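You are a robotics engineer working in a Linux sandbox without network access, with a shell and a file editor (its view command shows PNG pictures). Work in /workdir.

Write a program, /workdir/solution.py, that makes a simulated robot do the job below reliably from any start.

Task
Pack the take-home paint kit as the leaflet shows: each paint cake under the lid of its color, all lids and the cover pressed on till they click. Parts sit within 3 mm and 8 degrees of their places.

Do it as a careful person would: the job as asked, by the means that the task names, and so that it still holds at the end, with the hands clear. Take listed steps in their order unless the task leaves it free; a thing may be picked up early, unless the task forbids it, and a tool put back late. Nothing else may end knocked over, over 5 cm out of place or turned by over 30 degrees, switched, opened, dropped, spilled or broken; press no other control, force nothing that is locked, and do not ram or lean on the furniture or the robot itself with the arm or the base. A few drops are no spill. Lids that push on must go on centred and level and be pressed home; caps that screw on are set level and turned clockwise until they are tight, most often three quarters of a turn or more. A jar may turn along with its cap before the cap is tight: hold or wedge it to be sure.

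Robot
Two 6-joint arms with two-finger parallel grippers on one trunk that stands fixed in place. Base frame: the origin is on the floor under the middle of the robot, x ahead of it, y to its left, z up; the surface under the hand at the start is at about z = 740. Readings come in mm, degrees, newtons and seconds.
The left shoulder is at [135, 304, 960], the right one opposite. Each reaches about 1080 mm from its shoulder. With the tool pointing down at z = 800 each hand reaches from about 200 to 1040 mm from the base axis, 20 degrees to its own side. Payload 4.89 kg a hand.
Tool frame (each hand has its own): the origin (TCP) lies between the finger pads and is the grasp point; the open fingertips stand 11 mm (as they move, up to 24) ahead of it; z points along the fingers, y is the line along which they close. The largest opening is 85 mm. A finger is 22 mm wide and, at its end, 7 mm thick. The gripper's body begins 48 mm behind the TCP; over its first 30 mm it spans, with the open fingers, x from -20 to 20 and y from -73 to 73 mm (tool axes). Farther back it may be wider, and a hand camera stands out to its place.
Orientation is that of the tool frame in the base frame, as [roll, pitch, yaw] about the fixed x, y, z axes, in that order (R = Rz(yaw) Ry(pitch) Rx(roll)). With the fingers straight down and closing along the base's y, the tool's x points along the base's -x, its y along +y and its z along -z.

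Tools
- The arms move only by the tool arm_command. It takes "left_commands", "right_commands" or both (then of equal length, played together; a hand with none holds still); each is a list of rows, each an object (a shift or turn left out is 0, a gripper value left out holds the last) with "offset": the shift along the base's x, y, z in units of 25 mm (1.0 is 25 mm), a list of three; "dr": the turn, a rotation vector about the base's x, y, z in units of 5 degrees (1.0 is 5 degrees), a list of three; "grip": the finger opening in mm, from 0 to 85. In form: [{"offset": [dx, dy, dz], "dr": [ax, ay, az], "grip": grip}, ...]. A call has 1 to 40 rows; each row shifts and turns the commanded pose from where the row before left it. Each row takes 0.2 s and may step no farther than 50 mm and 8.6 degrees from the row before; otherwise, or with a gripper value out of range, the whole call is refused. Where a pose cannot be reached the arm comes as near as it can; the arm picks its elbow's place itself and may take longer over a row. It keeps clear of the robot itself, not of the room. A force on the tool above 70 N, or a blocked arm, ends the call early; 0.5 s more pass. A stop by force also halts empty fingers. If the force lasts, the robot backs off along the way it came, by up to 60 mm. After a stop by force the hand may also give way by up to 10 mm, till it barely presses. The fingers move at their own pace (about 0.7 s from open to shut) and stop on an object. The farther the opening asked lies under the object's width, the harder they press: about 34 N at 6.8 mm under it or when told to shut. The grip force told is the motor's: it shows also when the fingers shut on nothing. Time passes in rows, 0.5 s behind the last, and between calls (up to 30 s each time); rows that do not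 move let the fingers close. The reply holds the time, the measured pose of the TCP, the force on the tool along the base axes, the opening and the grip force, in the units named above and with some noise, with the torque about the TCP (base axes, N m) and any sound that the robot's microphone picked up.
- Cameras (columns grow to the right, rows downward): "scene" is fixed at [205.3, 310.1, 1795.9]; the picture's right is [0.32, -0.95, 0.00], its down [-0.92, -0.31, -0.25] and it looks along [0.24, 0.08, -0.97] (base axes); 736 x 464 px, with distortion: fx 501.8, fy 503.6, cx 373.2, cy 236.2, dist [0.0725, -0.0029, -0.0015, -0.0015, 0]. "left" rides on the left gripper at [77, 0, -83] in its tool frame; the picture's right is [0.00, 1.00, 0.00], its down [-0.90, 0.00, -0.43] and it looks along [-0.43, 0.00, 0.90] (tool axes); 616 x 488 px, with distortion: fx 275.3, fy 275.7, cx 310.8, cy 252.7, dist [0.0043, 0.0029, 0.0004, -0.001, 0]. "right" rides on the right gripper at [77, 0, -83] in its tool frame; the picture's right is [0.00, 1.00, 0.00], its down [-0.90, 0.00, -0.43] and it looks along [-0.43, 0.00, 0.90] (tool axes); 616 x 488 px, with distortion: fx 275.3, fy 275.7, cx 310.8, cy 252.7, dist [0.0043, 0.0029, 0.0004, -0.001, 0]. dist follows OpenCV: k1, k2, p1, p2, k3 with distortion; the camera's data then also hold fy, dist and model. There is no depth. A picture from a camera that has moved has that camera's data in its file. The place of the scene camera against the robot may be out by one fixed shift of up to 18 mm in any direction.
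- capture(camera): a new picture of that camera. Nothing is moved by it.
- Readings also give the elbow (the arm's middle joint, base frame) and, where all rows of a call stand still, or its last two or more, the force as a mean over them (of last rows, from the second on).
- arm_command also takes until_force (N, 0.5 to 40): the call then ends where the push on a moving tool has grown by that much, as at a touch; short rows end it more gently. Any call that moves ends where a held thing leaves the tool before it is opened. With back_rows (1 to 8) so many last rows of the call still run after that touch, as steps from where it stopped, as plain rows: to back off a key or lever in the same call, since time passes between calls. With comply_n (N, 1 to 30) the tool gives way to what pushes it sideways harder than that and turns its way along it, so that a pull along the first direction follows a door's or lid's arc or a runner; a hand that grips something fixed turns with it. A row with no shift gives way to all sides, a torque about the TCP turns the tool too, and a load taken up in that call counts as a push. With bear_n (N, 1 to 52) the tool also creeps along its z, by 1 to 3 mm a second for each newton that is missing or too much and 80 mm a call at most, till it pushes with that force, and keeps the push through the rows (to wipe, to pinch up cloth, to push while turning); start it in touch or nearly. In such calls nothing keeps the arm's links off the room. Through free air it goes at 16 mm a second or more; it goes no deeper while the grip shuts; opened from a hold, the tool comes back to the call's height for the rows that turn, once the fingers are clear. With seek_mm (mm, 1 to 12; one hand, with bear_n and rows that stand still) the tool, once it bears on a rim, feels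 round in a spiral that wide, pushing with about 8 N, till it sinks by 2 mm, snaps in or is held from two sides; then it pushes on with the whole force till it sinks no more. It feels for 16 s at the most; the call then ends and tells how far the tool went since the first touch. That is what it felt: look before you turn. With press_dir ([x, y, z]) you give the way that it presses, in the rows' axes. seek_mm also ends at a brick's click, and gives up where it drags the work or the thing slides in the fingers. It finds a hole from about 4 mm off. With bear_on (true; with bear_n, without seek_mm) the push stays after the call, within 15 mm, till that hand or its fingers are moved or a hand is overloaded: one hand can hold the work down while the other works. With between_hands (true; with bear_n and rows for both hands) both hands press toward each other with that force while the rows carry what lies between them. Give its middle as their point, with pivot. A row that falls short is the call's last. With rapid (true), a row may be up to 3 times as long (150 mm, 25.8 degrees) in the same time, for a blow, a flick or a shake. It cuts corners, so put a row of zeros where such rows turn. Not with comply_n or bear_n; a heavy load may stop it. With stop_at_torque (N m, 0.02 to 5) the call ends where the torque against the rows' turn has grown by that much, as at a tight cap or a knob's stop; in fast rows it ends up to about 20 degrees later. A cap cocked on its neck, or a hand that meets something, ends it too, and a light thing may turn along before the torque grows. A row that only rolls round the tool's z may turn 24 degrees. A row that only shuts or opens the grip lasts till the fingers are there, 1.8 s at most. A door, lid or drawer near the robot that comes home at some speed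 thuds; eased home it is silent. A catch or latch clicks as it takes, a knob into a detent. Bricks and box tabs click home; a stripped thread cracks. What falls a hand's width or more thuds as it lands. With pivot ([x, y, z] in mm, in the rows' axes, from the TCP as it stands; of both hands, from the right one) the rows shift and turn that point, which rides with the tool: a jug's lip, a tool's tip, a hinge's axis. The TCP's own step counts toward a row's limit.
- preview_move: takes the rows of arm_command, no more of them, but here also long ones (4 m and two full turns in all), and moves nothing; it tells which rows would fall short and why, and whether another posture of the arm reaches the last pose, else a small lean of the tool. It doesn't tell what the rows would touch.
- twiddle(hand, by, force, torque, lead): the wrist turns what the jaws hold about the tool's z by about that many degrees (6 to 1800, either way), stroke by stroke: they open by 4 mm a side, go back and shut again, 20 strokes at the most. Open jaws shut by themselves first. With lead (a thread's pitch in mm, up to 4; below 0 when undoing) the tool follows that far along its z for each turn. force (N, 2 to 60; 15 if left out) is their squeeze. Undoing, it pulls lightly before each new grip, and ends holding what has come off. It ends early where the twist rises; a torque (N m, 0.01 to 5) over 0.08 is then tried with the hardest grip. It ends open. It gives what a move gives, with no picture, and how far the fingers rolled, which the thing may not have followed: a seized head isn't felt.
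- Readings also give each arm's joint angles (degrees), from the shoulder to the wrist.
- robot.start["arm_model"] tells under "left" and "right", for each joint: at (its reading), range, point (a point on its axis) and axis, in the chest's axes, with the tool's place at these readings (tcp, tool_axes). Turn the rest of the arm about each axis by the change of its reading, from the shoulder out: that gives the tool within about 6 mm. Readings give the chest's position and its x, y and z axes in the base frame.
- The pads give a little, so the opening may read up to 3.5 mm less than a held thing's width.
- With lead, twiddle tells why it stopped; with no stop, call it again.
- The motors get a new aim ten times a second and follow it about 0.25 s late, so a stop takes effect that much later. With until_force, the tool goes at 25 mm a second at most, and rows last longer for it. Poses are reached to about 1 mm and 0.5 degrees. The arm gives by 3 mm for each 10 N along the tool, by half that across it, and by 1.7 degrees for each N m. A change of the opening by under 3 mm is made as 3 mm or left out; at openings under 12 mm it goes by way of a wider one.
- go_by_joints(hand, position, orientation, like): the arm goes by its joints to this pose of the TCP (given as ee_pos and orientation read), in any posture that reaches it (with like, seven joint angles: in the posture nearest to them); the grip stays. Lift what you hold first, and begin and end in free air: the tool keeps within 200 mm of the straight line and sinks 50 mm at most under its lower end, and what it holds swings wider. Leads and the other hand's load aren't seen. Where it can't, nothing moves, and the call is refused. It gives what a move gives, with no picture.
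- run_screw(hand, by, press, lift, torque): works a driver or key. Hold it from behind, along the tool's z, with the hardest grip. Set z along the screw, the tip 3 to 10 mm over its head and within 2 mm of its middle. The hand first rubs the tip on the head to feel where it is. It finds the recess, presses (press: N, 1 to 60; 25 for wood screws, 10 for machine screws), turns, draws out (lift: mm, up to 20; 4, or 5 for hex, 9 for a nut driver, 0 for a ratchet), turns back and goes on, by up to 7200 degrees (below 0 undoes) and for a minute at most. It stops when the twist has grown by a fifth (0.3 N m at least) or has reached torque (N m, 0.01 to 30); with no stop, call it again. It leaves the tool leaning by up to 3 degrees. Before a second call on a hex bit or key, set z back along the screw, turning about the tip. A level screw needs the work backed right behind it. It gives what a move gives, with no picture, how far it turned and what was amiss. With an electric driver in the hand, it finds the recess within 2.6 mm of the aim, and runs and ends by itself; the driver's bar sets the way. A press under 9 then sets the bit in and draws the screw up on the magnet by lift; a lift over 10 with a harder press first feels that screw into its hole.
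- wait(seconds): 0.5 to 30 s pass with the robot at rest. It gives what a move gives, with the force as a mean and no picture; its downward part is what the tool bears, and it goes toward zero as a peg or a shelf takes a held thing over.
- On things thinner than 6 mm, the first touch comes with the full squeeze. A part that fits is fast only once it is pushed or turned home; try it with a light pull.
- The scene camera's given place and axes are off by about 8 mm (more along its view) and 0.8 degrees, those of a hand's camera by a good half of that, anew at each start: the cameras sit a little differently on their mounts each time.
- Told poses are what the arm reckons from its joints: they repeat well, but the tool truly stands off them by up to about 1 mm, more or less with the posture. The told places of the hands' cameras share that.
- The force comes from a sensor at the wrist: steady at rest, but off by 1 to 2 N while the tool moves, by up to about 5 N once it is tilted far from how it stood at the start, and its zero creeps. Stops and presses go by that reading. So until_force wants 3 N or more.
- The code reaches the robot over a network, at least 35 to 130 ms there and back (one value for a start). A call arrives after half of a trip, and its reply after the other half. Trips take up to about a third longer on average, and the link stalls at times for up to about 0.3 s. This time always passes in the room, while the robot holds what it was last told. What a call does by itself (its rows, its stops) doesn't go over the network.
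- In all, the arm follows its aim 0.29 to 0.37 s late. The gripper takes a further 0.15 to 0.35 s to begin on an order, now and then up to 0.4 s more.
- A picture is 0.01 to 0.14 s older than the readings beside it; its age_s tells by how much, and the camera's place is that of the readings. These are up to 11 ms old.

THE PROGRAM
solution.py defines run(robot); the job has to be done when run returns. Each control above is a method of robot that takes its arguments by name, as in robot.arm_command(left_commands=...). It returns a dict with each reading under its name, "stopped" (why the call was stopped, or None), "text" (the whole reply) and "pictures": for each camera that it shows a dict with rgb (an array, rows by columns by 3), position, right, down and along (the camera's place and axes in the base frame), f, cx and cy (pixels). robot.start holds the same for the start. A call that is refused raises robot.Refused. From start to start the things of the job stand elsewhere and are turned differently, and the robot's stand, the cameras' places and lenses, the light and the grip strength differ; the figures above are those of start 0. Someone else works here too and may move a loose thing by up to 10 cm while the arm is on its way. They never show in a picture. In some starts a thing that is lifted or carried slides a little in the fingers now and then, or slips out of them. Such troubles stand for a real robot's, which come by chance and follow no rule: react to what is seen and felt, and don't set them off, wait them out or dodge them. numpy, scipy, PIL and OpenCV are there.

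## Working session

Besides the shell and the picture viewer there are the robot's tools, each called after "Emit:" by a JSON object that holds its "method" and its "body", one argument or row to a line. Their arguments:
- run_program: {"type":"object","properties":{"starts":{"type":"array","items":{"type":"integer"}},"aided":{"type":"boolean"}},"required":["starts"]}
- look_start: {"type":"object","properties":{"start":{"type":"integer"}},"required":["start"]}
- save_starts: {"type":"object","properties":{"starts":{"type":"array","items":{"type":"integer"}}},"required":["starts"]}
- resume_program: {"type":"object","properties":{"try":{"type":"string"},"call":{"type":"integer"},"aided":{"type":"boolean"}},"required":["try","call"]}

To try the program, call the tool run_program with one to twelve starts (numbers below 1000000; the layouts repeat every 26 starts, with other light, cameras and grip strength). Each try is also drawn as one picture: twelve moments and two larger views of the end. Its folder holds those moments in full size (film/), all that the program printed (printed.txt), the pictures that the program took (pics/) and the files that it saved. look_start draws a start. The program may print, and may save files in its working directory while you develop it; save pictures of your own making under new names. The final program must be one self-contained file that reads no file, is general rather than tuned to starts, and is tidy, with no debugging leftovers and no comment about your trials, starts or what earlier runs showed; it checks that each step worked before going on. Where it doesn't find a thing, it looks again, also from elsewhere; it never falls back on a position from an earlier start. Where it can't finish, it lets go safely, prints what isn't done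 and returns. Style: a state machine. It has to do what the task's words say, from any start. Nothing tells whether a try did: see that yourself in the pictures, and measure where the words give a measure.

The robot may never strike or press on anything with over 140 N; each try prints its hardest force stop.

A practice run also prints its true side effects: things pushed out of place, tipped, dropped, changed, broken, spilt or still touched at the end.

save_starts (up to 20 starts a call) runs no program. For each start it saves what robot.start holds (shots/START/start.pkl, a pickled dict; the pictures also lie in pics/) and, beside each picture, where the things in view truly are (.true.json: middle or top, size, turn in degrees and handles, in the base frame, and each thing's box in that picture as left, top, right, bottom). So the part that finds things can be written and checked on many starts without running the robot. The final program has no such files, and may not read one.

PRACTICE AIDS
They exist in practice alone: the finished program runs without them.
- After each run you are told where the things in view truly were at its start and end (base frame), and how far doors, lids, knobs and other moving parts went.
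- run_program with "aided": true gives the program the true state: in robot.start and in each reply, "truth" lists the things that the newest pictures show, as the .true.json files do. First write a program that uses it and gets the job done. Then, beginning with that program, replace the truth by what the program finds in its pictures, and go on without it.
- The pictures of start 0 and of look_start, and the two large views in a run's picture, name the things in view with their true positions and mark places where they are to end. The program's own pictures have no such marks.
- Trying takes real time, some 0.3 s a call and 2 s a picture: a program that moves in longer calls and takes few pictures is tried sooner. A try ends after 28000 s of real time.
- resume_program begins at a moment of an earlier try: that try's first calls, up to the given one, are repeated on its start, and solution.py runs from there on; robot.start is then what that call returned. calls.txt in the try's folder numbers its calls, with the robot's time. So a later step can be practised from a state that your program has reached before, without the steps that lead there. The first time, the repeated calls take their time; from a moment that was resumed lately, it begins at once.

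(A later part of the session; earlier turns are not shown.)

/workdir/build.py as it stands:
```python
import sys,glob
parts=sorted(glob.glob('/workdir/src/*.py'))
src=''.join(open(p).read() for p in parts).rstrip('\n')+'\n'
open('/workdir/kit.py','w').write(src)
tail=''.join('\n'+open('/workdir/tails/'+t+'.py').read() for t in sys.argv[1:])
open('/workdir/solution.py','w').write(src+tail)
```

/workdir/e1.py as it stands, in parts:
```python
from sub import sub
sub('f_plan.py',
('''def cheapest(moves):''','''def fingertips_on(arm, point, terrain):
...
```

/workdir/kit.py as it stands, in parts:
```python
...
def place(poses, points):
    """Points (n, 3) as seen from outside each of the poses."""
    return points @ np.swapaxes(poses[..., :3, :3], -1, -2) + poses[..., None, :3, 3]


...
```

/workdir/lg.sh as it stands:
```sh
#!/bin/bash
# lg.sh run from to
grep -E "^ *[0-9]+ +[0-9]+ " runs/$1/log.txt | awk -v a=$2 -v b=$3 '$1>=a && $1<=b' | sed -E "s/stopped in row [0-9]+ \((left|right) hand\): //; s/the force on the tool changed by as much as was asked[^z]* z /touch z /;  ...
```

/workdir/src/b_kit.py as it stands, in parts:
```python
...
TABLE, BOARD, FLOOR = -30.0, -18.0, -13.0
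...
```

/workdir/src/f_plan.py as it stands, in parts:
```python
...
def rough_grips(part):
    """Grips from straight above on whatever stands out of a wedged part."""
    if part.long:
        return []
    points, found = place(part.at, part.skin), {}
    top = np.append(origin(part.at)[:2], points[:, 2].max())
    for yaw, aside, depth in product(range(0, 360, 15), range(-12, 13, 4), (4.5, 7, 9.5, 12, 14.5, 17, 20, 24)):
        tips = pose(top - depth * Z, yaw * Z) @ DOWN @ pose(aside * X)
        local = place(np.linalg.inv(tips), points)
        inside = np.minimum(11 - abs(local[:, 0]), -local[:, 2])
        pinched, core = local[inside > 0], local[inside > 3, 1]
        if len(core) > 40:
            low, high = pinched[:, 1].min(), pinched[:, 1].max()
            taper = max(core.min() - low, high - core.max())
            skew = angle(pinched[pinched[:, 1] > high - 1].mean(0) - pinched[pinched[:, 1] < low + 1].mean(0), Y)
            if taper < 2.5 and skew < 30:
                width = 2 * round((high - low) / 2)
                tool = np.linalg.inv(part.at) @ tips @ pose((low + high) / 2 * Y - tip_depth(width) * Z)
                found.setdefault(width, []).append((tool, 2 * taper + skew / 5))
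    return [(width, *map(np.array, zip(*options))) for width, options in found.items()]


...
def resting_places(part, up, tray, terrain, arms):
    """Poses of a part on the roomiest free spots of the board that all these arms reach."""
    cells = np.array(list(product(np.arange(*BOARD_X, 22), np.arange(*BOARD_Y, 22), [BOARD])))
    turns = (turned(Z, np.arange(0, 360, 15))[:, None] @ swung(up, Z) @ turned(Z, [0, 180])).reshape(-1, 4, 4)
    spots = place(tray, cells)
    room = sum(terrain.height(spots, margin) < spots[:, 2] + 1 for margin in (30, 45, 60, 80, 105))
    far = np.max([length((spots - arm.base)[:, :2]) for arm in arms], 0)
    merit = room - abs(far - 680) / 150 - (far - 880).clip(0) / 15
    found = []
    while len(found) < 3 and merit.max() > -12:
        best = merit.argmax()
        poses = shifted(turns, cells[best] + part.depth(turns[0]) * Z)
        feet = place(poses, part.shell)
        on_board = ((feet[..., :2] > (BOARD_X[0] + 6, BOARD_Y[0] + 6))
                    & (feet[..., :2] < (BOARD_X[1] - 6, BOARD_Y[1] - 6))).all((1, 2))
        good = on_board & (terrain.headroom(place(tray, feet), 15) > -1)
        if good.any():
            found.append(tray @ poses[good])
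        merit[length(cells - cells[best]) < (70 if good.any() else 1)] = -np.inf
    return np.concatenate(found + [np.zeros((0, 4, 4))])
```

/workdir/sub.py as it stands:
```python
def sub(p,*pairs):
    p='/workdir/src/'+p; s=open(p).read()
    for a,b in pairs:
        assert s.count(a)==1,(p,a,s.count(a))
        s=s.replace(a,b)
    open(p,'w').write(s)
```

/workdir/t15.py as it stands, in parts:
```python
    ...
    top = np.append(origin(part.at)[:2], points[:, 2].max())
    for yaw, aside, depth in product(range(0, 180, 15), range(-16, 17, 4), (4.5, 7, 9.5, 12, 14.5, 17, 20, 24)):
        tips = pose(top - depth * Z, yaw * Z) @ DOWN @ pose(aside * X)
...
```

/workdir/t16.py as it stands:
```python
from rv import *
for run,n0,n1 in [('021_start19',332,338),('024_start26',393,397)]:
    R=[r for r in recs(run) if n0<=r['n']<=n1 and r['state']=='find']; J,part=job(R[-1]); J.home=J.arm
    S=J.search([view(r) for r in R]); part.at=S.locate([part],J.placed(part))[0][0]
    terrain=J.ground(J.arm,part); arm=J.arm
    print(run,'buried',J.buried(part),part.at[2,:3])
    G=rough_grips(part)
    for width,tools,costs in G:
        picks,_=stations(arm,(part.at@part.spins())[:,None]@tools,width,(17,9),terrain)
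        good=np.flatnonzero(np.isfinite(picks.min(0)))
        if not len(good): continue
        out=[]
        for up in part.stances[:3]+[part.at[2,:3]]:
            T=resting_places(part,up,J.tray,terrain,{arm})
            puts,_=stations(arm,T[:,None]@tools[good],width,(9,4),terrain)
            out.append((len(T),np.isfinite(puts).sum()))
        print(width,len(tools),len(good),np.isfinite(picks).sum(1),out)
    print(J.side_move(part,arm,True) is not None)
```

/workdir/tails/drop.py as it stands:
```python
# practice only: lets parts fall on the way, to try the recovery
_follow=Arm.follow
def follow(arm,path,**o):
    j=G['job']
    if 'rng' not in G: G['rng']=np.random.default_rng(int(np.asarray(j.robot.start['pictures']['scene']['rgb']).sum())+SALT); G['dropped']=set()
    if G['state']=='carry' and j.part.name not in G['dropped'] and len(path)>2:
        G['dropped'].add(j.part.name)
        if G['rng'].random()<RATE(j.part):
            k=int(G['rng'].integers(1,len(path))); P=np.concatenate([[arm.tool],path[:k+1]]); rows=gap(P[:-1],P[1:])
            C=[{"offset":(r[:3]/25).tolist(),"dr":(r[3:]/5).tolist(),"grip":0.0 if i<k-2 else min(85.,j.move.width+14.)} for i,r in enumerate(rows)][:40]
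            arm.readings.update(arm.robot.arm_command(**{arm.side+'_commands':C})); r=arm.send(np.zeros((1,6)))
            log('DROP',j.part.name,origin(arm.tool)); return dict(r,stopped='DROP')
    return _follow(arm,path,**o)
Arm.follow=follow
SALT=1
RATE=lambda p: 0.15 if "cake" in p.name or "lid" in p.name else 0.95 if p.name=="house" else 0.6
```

```bash
cd /workdir && python - <<'E'
from sub import sub
sub('f_plan.py',("        feet = place(poses, part.shell)\n","        feet = np.maximum(place(poses, part.shell), (-np.inf, -np.inf, BOARD))\n"),
("range(-12, 13, 4)","range(-16, 17, 4)"))
E
python build.py && python t16.py && python t13.py
```

```text
021_start19 buried False [ 0.5  0.7 -0.6]
46 42 10 [10  0] [(124, np.int64(0)), (116, np.int64(0)), (144, np.int64(0)), (144, np.int64(670))]
True
024_start26 buried False [-0.2  0.9 -0.4]
38 52 4 [4 0] [(116, np.int64(0)), (116, np.int64(0)), (144, np.int64(0)), (144, np.int64(268))]
40 96 2 [2 0] [(116, np.int64(0)), (116, np.int64(0)), (144, np.int64(0)), (144, np.int64(135))]
42 104 4 [4 0] [(116, np.int64(0)), (116, np.int64(0)), (144, np.int64(0)), (144, np.int64(268))]
True
021_start19 332 [815.7 167.  771.3] [ 0.5  0.7 -0.6]
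    house l SIDE 67.3 w38 tilt 29/29 inc 26 open 17/9 el 37/63 [617.3  23.7 765.7] [ 0.5  0.7 -0.6] 0.5
    house l SIDE 40.4 w6 tilt 47/29 inc 43 open 17/9 el 74/53 [617.3  23.7 770.6] [1. 0. 0.] 2.0
    house l 8.0 w6 tilt 52/37 inc 0 open 17/9 el 120/90 [794.9  50.4 776.6] [0. 0. 1.] 0.1
024_start41 349 [463.3 534.9 779.5] [ 0.6  0.8 -0.2]
    house l SIDE 21.7 w40 tilt 0/56 inc 0 open 9/9 el 135/75 [507.9 193.  771.1] [1. 0. 0.] 0.7
    house l 7.8 w6 tilt 52/37 inc 0 open 17/9 el 132/152 [526.8 447.4 777.1] [0. 0. 1.] 0.1
024_start26 318 [387.  625.2 754.7] [ 0.  1. -0.]
    house l SIDE 26.4 w38 tilt 60/29 inc 0 open 17/9 el 151/122 [618.5 120.9 771.7] [0. 0. 1.] 0.1
    house l 3.4 w6 tilt 0/0 inc 0 open 17/9 el 100/128 [527.  397.2 776.7] [0. 0. 1.] 0.2
024_start26 351 [494.2 446.2 772.7] [0. 1. 0.]
    house l SIDE 27.5 w44 tilt 0/0 inc 0 open 17/9 el 134/105 [596.5 120.9 754.7] [-0.  1. -0.] 0.9
    house l SIDE 23.4 w38 tilt 22/67 inc 0 open 17/9 el 115/44 [596.3 208.9 771.7] [0. 0. 1.] 0.1
    house l 3.2 w6 tilt 0/0 inc 0 open 17/9 el 110/128 [527.  397.2 776.7] [0. 0. 1.] 0.2
024_start26 375 [463.1 438.2 772.7] [-0.  1. -0.]
    house l SIDE 24.9 w38 tilt 22/67 inc 0 open 9/9 el 154/44 [596.3 208.9 771.7] [0. 0. 1.] 0.1
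    house l 3.2 w6 tilt 0/0 inc 0 open 17/9 el 110/128 [527.  397.2 776.7] [0. 0. 1.] 0.1
024_start26 393 [458.4 422.9 767.8] [-0.2  0.9 -0.4]
    house l SIDE 39.9 w38 tilt 0/0 inc 0 open 17/9 el 136/100 [596.5 120.9 762.7] [-0.2  0.9 -0.4] 0.6
    house l SIDE 22.7 w38 tilt 47/67 inc 9 open 17/9 el 126/45 [596.3 208.9 771.7] [0. 0. 1.] 0.1
    house l 3.2 w6 tilt 0/0 inc 0 open 17/9 el 110/128 [527.  397.2 776.7] [0. 0. 1.] 0.2
024_start47 234 [533.5 488.8 776.5] [ 0.   0.1 -1. ]
    green lid l SIDE 45.4 w37 tilt 42/45 inc 2 open 17/9 el 122/153 [442.5 215.2 771.2] [-1. -0.  0.] 0.8
    green lid l 7.1 w37 tilt 52/37 inc 0 open 17/9 el 95/145 [502.6 630.7 784.2] [0. 0. 1.] 0.2
024_start47 258 [467.7 218.7 757.9] [ 0.1  0.  -1. ]
    green lid l SIDE 35.9 w37 tilt 62/49 inc 1 open 17/9 el 80/128 [442.5 215.2 771.4] [-0.9 -0.   0.4] 0.5
    green lid l 5.7 w37 tilt 25/37 inc 0 open 17/9 el 130/145 [502.6 630.7 784.2] [0. 0. 1.] 0.6
021_start13 395 [765.2 -21.1 786.5] [ 0.6  0.  -0.8]
    house r SIDE 28.6 w6 tilt 31/22 inc 0 open 17/9 el 87/74 [ 689.8 -262.3  771.4] [1. 0. 0.] 3.2
    house r 7.3 w6 tilt 52/37 inc 0 open 17/9 el 125/50 [ 759.1 -127.1  777.4] [0. 0. 1.] 0.1
021_start13 561 [ 756.6 -125.5  772.8] [-0.6 -0.  -0.8]
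    house r SIDE 28.9 w6 tilt 22/29 inc 0 open 17/9 el 81/62 [ 689.8 -262.3  771.4] [1. 0. 0.] 2.9
    house r 7.4 w6 tilt 52/37 inc 0 open 17/9 el 125/50 [ 759.1 -127.1  777.4] [0. 0. 1.] 0.1
021_start13 664 [ 686.6 -261.6  768.5] [ 0.6 -0.  -0.8]
    house r SIDE 28.5 w6 tilt 31/22 inc 0 open 17/9 el 119/74 [ 689.8 -262.3  771.4] [1. 0. 0.] 1.9
    house r 7.4 w6 tilt 52/37 inc 0 open 17/9 el 125/50 [ 759.1 -127.1  777.4] [0. 0. 1.] 0.1
021_start8 334 [463.1 503.6 773.6] [0. 1. 0.]
    house l SIDE 23.9 w38 tilt 22/67 inc 0 open 17/9 el 152/52 [530.8 149.9 772.6] [0. 0. 1.] 0.1
    house l 3.3 w6 tilt 0/0 inc 0 open 17/9 el 116/128 [527.1 448.3 777.6] [0. 0. 1.] 0.2
021_start8 357 [509.  171.9 755.6] [-0.  1.  0.]
    house l SIDE 23.1 w38 tilt 22/67 inc 0 open 17/9 el 136/52 [530.8 149.9 772.6] [0. 0. 1.] 0.1
    house l 3.3 w6 tilt 0/0 inc 0 open 17/9 el 116/128 [527.1 448.3 777.6] [0. 0. 1.] 0.2
```

```bash
cd /workdir && ./lg.sh 024_start41 335 360; python mkres.py 024_start41 353 FIND only
```

```text
 335 633 aim 0.00 [0. 0. 0. 0. 0. 0.]
 335 633 aim house -> GRASP at [369.8 724.9 772.] tilt 0 TRUE d=[-0.2 -0.1 -0.] tilt 0
 338 639 grasp house -> CARRY opening 5.9
 340 643 DROP house [529.8 493.2 840.8]
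 340 643 !! carry house Setback('the arm was stopped: DROP')
 341 644 recover house -> FIND 
 347 655 locate house 0.69 [463.9 534.8 779.5] tilt 98
 353 671 locate house 0.75 [463.3 534.9 779.5] tilt 99
 353 671 find house -> PLAN at [463.3 534.9 779.5] tilt 99 TRUE d=[-0.7 -0.1 0.5] tilt 99
 356 678 !! nudge house Setback('the fingers did not meet it')
 358 681 recover house -> FIND 
353 find house 12
```

Emit:
{"method": "resume_program", "body": {
  "try": "024_start41",
  "call": 353,
  "aided": true
}}

```text
start 41: the program ran to its end; ended at 748 s after 40 calls; force stops 0; side effects: none; picture: runs/025_start41/film.png
truly, at the start (base frame, mm): paint cake middle [297.0, 162.0, 756.0], turned 94.0 degrees; paint cake middle [395.0, 405.0, 766.0], turned -95.0 degrees; paint cake middle [622.0, 207.0, 766.0], turned -34.0 degrees; paint cake middle [592.0, 87.0, 756.0], turned 0.0 degrees; paint cake middle [487.0, 378.0, 766.0], turned -77.0 degrees; paint cake middle [357.0, 240.0, 766.0], turned -167.0 degrees; paint dauber middle [576.0, 390.0, 771.0], turned -133.0 degrees; flower stamp middle [555.0, 78.0, 754.0], turned 108.0 degrees; wooden house middle [370.0, 725.0, 772.0], turned -90.0 degrees; kit brush middle [355.0, 488.0, 760.0], turned 119.0 degrees; paste stick middle [390.0, 900.0, 762.0], turned -155.0 degrees; paint lid middle [400.0, 152.0, 757.0], turned -75.0 degrees; paint lid middle [517.0, 258.0, 757.0], turned 147.0 degrees; paint lid middle [621.0, 487.0, 757.0], turned -82.0 degrees; paint lid middle [341.0, 334.0, 757.0], turned -146.0 degrees; paint lid middle [455.0, 293.0, 757.0], turned 66.0 degrees
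truly, at the end (base frame, mm): paint cake middle [552.0, 630.0, 771.0], turned 133.0 degrees; paint cake middle [552.0, 581.0, 771.0], turned -66.0 degrees; paint cake middle [552.0, 532.0, 771.0], turned 11.0 degrees; paint cake middle [502.0, 581.0, 771.0], turned -47.0 degrees; paint cake middle [502.0, 532.0, 771.0], turned -130.0 degrees; paint dauber middle [576.0, 390.0, 771.0], turned -133.0 degrees; flower stamp middle [555.0, 78.0, 754.0], turned 108.0 degrees; wooden house middle [526.0, 446.0, 777.0], turned 0.0 degrees; kit brush middle [355.0, 488.0, 760.0], turned 119.0 degrees; paste stick middle [390.0, 900.0, 762.0], turned -155.0 degrees; paint lid middle [552.0, 630.0, 783.0], turned -16.0 degrees; paint lid middle [552.0, 581.0, 783.0], turned -166.0 degrees; paint lid middle [552.0, 532.0, 783.0], turned -120.0 degrees; paint lid middle [501.0, 581.0, 784.0], turned 127.0 degrees; paint lid middle [502.0, 532.0, 784.0], turned -25.0 degrees; case cover middle [575.0, 905.0, 785.0], turned -71.0 degrees
Stopped at the house: None. Not done: stamp, dauber, stick, brush, cover.
t 748 real 100 361 side house
```

```bash
cd /workdir && ./lg.sh 025_start41 335 460;  ./lg.sh 021_start19 325 340; python mkres.py 021_start19 338 FIND only
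```

```text
 355 674 tray 214 [-0.6 -0.8 0. -0. -0. -0.1]
 355 674 tray 214 [0.9 0.7 0. -0. -0. -0.1]
 355 674 track house -> FIND [505. 545. 770.1] -0.0
 361 686 locate house 0.73 [463.5 534.9 779.7] tilt 99
 361 686 find house -> PLAN at [463.5 534.9 779.7] tilt 99 TRUE d=[-0.5 -0.1 0.7] tilt 99
 361 686 plan house -> AIM l SIDE ROUGH up [1. 0. 0.] 21.7 w40 tilt 0/55 inc 0 open 9/9 el 135/75
 363 691 aim 0.75 [0.1 -0.2 -0.1 0.2 0.5 -0.5]
 363 691 aim house -> GRASP at [463.6 534.6 779.5] tilt 99 TRUE d=[-0.4 -0.4 0.5] tilt 99
 366 697 grasp house -> CARRY opening 40.3
 368 702 fit house 0.75* 0.77 0.82 [1.2 -0.9 0.6 -1.6 0. 1.7]
 371 706 {uf: 5} touch z 783.4 F [0.3, -0.2, 0.5] 
 371 708 insert house -> RELEASE rest [0.5 -0.4 2.5 -0.2 0.1 0.]
 379 722 locate house 0.82 [508.4 193.2 771.] tilt 90
 379 722 find house -> PLAN at [508.4 193.2 771.] tilt 90 TRUE d=[-0.6 0.2 0.] tilt 90
 379 722 plan house -> AIM l 7.7 w6 tilt 52/37 inc 0 open 17/9 el 130/152
 381 726 aim 0.78 [0.2 -0.5 0. -0. 0. 0.7]
 381 726 aim house -> GRASP at [508.6 192.8 771.] tilt 90 TRUE d=[-0.4 -0.2 0.] tilt 90
 384 732 grasp house -> CARRY opening 5.9
 386 737 fit house 0.65* 0.68 0.68 [-0.4 0.2 -0.1 0.1 0.2 0.1]
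 386 737 tray 90 [-0. -0.8 -0.1 0. 0. -0.2]
 389 740 {uf: 5} touch z 803.2 F [0.1, 1.9, 1.5] 
 389 743 insert house -> RELEASE rest [-0.1 -0.4 4.1 -0. -0.1 0.1]
 392 746 fit house 0.74* 0.73 0.75 [-0.2 -0.3 -0.4 0.2 -0.3 0.4]
 392 746 verify house -> CHOOSE at [526.5 446.5 776.9] tilt 0 TRUE d=[0.5 0.5 -0.1] tilt 0
 326 597 aim 0.00 [0. 0. 0. 0. 0. 0.]
 326 597 aim house -> GRASP at [879.9 357.8 771.6] tilt 0 TRUE d=[-0.1 0.8 -0.4] tilt 0
 329 603 grasp house -> CARRY opening 6.1
 331 607 DROP house [834.4 107.9 840.2]
 331 607 !! carry house Setback('the arm was stopped: DROP')
 332 608 recover house -> FIND 
 338 618 locate house 0.40 [638.2 279. 745.4] tilt 111
 338 618 !! find house Setback('it is no longer where it was')
 339 620 recover house -> FIND 
338 find house 12
```

Emit:
{"method": "resume_program", "body": {
  "try": "021_start19",
  "call": 338,
  "aided": true
}}

```text
start 19: the program ran to its end; ended at 762 s after 71 calls; force stops 0; side effects: none; picture: runs/026_start19/film.png
truly, at the start (base frame, mm): paint cake middle [585.0, -187.0, 766.0], turned 22.0 degrees; paint cake middle [915.0, 36.0, 766.0], turned -70.0 degrees; paint cake middle [536.0, 33.0, 766.0], turned -148.0 degrees; paint cake middle [665.0, 144.0, 766.0], turned 47.0 degrees; paint cake middle [692.0, 218.0, 766.0], turned -94.0 degrees; paint cake middle [501.0, -169.0, 756.0], turned -41.0 degrees; paint dauber middle [715.0, -155.0, 771.0], turned 78.0 degrees; flower stamp middle [535.0, -73.0, 768.0], turned 140.0 degrees; wooden house middle [880.0, 357.0, 772.0], turned -135.0 degrees; kit brush middle [760.0, 223.0, 765.0], turned -135.0 degrees; paste stick middle [1006.0, 486.0, 762.0], turned -73.0 degrees; paint lid middle [593.0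, -56.0, 757.0], turned -106.0 degrees; paint lid middle [600.0, 93.0, 757.0], turned -114.0 degrees; paint lid middle [668.0, 46.0, 757.0], turned 42.0 degrees; paint lid middle [655.0, -202.0, 757.0], turned -159.0 degrees; paint lid middle [429.0, -31.0, 752.0], turned 175.0 degrees
truly, at the end (base frame, mm): paint cake middle [942.0, 163.0, 771.0], turned 60.0 degrees; paint cake middle [909.0, 129.0, 771.0], turned -29.0 degrees; paint cake middle [874.0, 94.0, 771.0], turned -135.0 degrees; paint cake middle [908.0, 198.0, 771.0], turned 65.0 degrees; paint cake middle [873.0, 164.0, 771.0], turned -95.0 degrees; paint cake middle [838.0, 130.0, 771.0], turned 107.0 degrees; paint dauber middle [715.0, -155.0, 771.0], turned 78.0 degrees; flower stamp middle [535.0, -73.0, 768.0], turned 140.0 degrees; wooden house middle [794.0, 51.0, 777.0], turned 135.0 degrees; kit brush middle [760.0, 223.0, 765.0], turned -135.0 degrees; paste stick middle [1006.0, 486.0, 762.0], turned -73.0 degrees; paint lid middle [942.0, 163.0, 783.0], turned -101.0 degrees; paint lid middle [909.0, 129.0, 783.0], turned -27.0 degrees; paint lid middle [874.0, 94.0, 783.0], turned -35.0 degrees; paint lid middle [908.0, 198.0, 783.0], turned 154.0 degrees; paint lid middle [873.0, 164.0, 783.0], turned -155.0 degrees
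Stopped at the house: None. Not done: stamp, dauber, stick, brush, cover.
t 762 real 120 352 side house; 376 side house; seek house
```

```bash
cd /workdir && ./lg.sh 026_start19 335 460; sed -i 's/SALT=1/SALT=2/' tails/drop.py; python build.py log drop
```

```text
 340 622 tray 213 [-0.3 0.8 0. -0. 0. 0.]
 340 622 tray 213 [0.7 -0.3 0. -0. 0. 0.]
 340 622 track house -> FIND [848.4 134.9 769.6] -44.9
 346 633 locate house 0.67 [815.8 167.2 771.2] tilt 125
 352 648 locate house 0.52 [815.1 168.2 771.8] tilt 122
 352 648 find house -> PLAN at [815.1 168.1 772.] tilt 122 TRUE d=[-0.9 1.1 1.] tilt 126
 352 648 plan house -> AIM l SIDE up [0.4 0.7 -0.5] 65.0 w38 tilt 29/29 inc 25 open 17/9 el 29/56
 354 653 aim 0.50 [-0.4 -1. 0.1 0.1 0. 0.2]
 354 653 aim house -> GRASP at [814.6 167.1 772.1] tilt 122 TRUE d=[-1.4 0.1 1.1] tilt 126
 357 658 grasp house -> CARRY opening 38.1
 359 661 fit house 0.37 0.63 0.82* [-2.3 0.6 1.7 -0.4 -10.1 1.7]
 362 666 {uf: 5} touch z 793.5 F [2.0, -1.6, -0.4] 
 362 668 insert house -> RELEASE rest [0.8 -0.3 -1.8 -0.3 0.2 0.1]
 370 680 locate house 0.73 [618.4 19.4 754.6] tilt 89
 376 693 locate house 0.75 [618.2 19.4 754.6] tilt 90
 376 693 find house -> PLAN at [618.2 19.4 754.6] tilt 90 TRUE d=[0.2 0.4 -0.4] tilt 90
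 376 693 plan house -> AIM l SIDE up [0. 0. 1.] 24.4 w38 tilt 22/67 inc 0 open 17/9 el 107/112
 378 700 aim 0.85 [0. -0.3 -0. 0. 0. 0.2]
 378 700 aim house -> GRASP at [618.2 19.1 754.6] tilt 89 TRUE d=[0.2 0.1 -0.4] tilt 90
 381 706 grasp house -> CARRY opening 38.1
 383 712 fit house 0.78* 0.79 0.79 [0.1 0.3 0.1 0. 1. 0.]
 386 715 {uf: 5} touch z 779.2 F [-1.0, -4.7, -1.5] 
 386 717 insert house -> RELEASE rest [0.4 -0.7 0.3 -0. -0.3 0.2]
 394 733 locate house 0.77 [617.9 117.5 771.6] tilt 0
 394 733 find house -> PLAN at [617.9 117.5 771.6] tilt 0 TRUE d=[-0.1 0.5 -0.4] tilt 0
 394 733 plan house -> AIM l 3.2 w6 tilt 0/0 inc 0 open 17/9 el 100/57
 396 737 aim 0.75 [-0. -0.1 0. 0. -0. 0.2]
 396 737 aim house -> GRASP at [617.9 117.3 771.6] tilt 0 TRUE d=[-0.1 0.3 -0.4] tilt 0
 399 743 grasp house -> CARRY opening 6.1
 401 745 fit house 0.59 0.70* 0.67 [-1.8 0.1 2.9 0.3 -0. 0.3]
 401 745 tray 164 [-0.2 0.6 -0.1 0. 0. 0.]
 404 748 {uf: 5} touch z 809.6 F [-1.3, -0.2, 0.7] 
 405 750 {'bear_n': 10, 'seek_mm': 3} it sank and bears again, or is held from two sides z 796.8 F [-0.4, -0.3, 2.2] 
 405 755 insert house -> RELEASE rest [1. -0.9 -2.9 -0.3 0.3 -0.4]
 408 758 fit house 0.69* 0.67 0.69 [-0.6 0.3 -0.3 -0.4 0.8 -0.3]
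 408 758 verify house -> CHOOSE at [794.8 51. 776.6] tilt 0 TRUE d=[0.8 -0. -0.4] tilt 0
```

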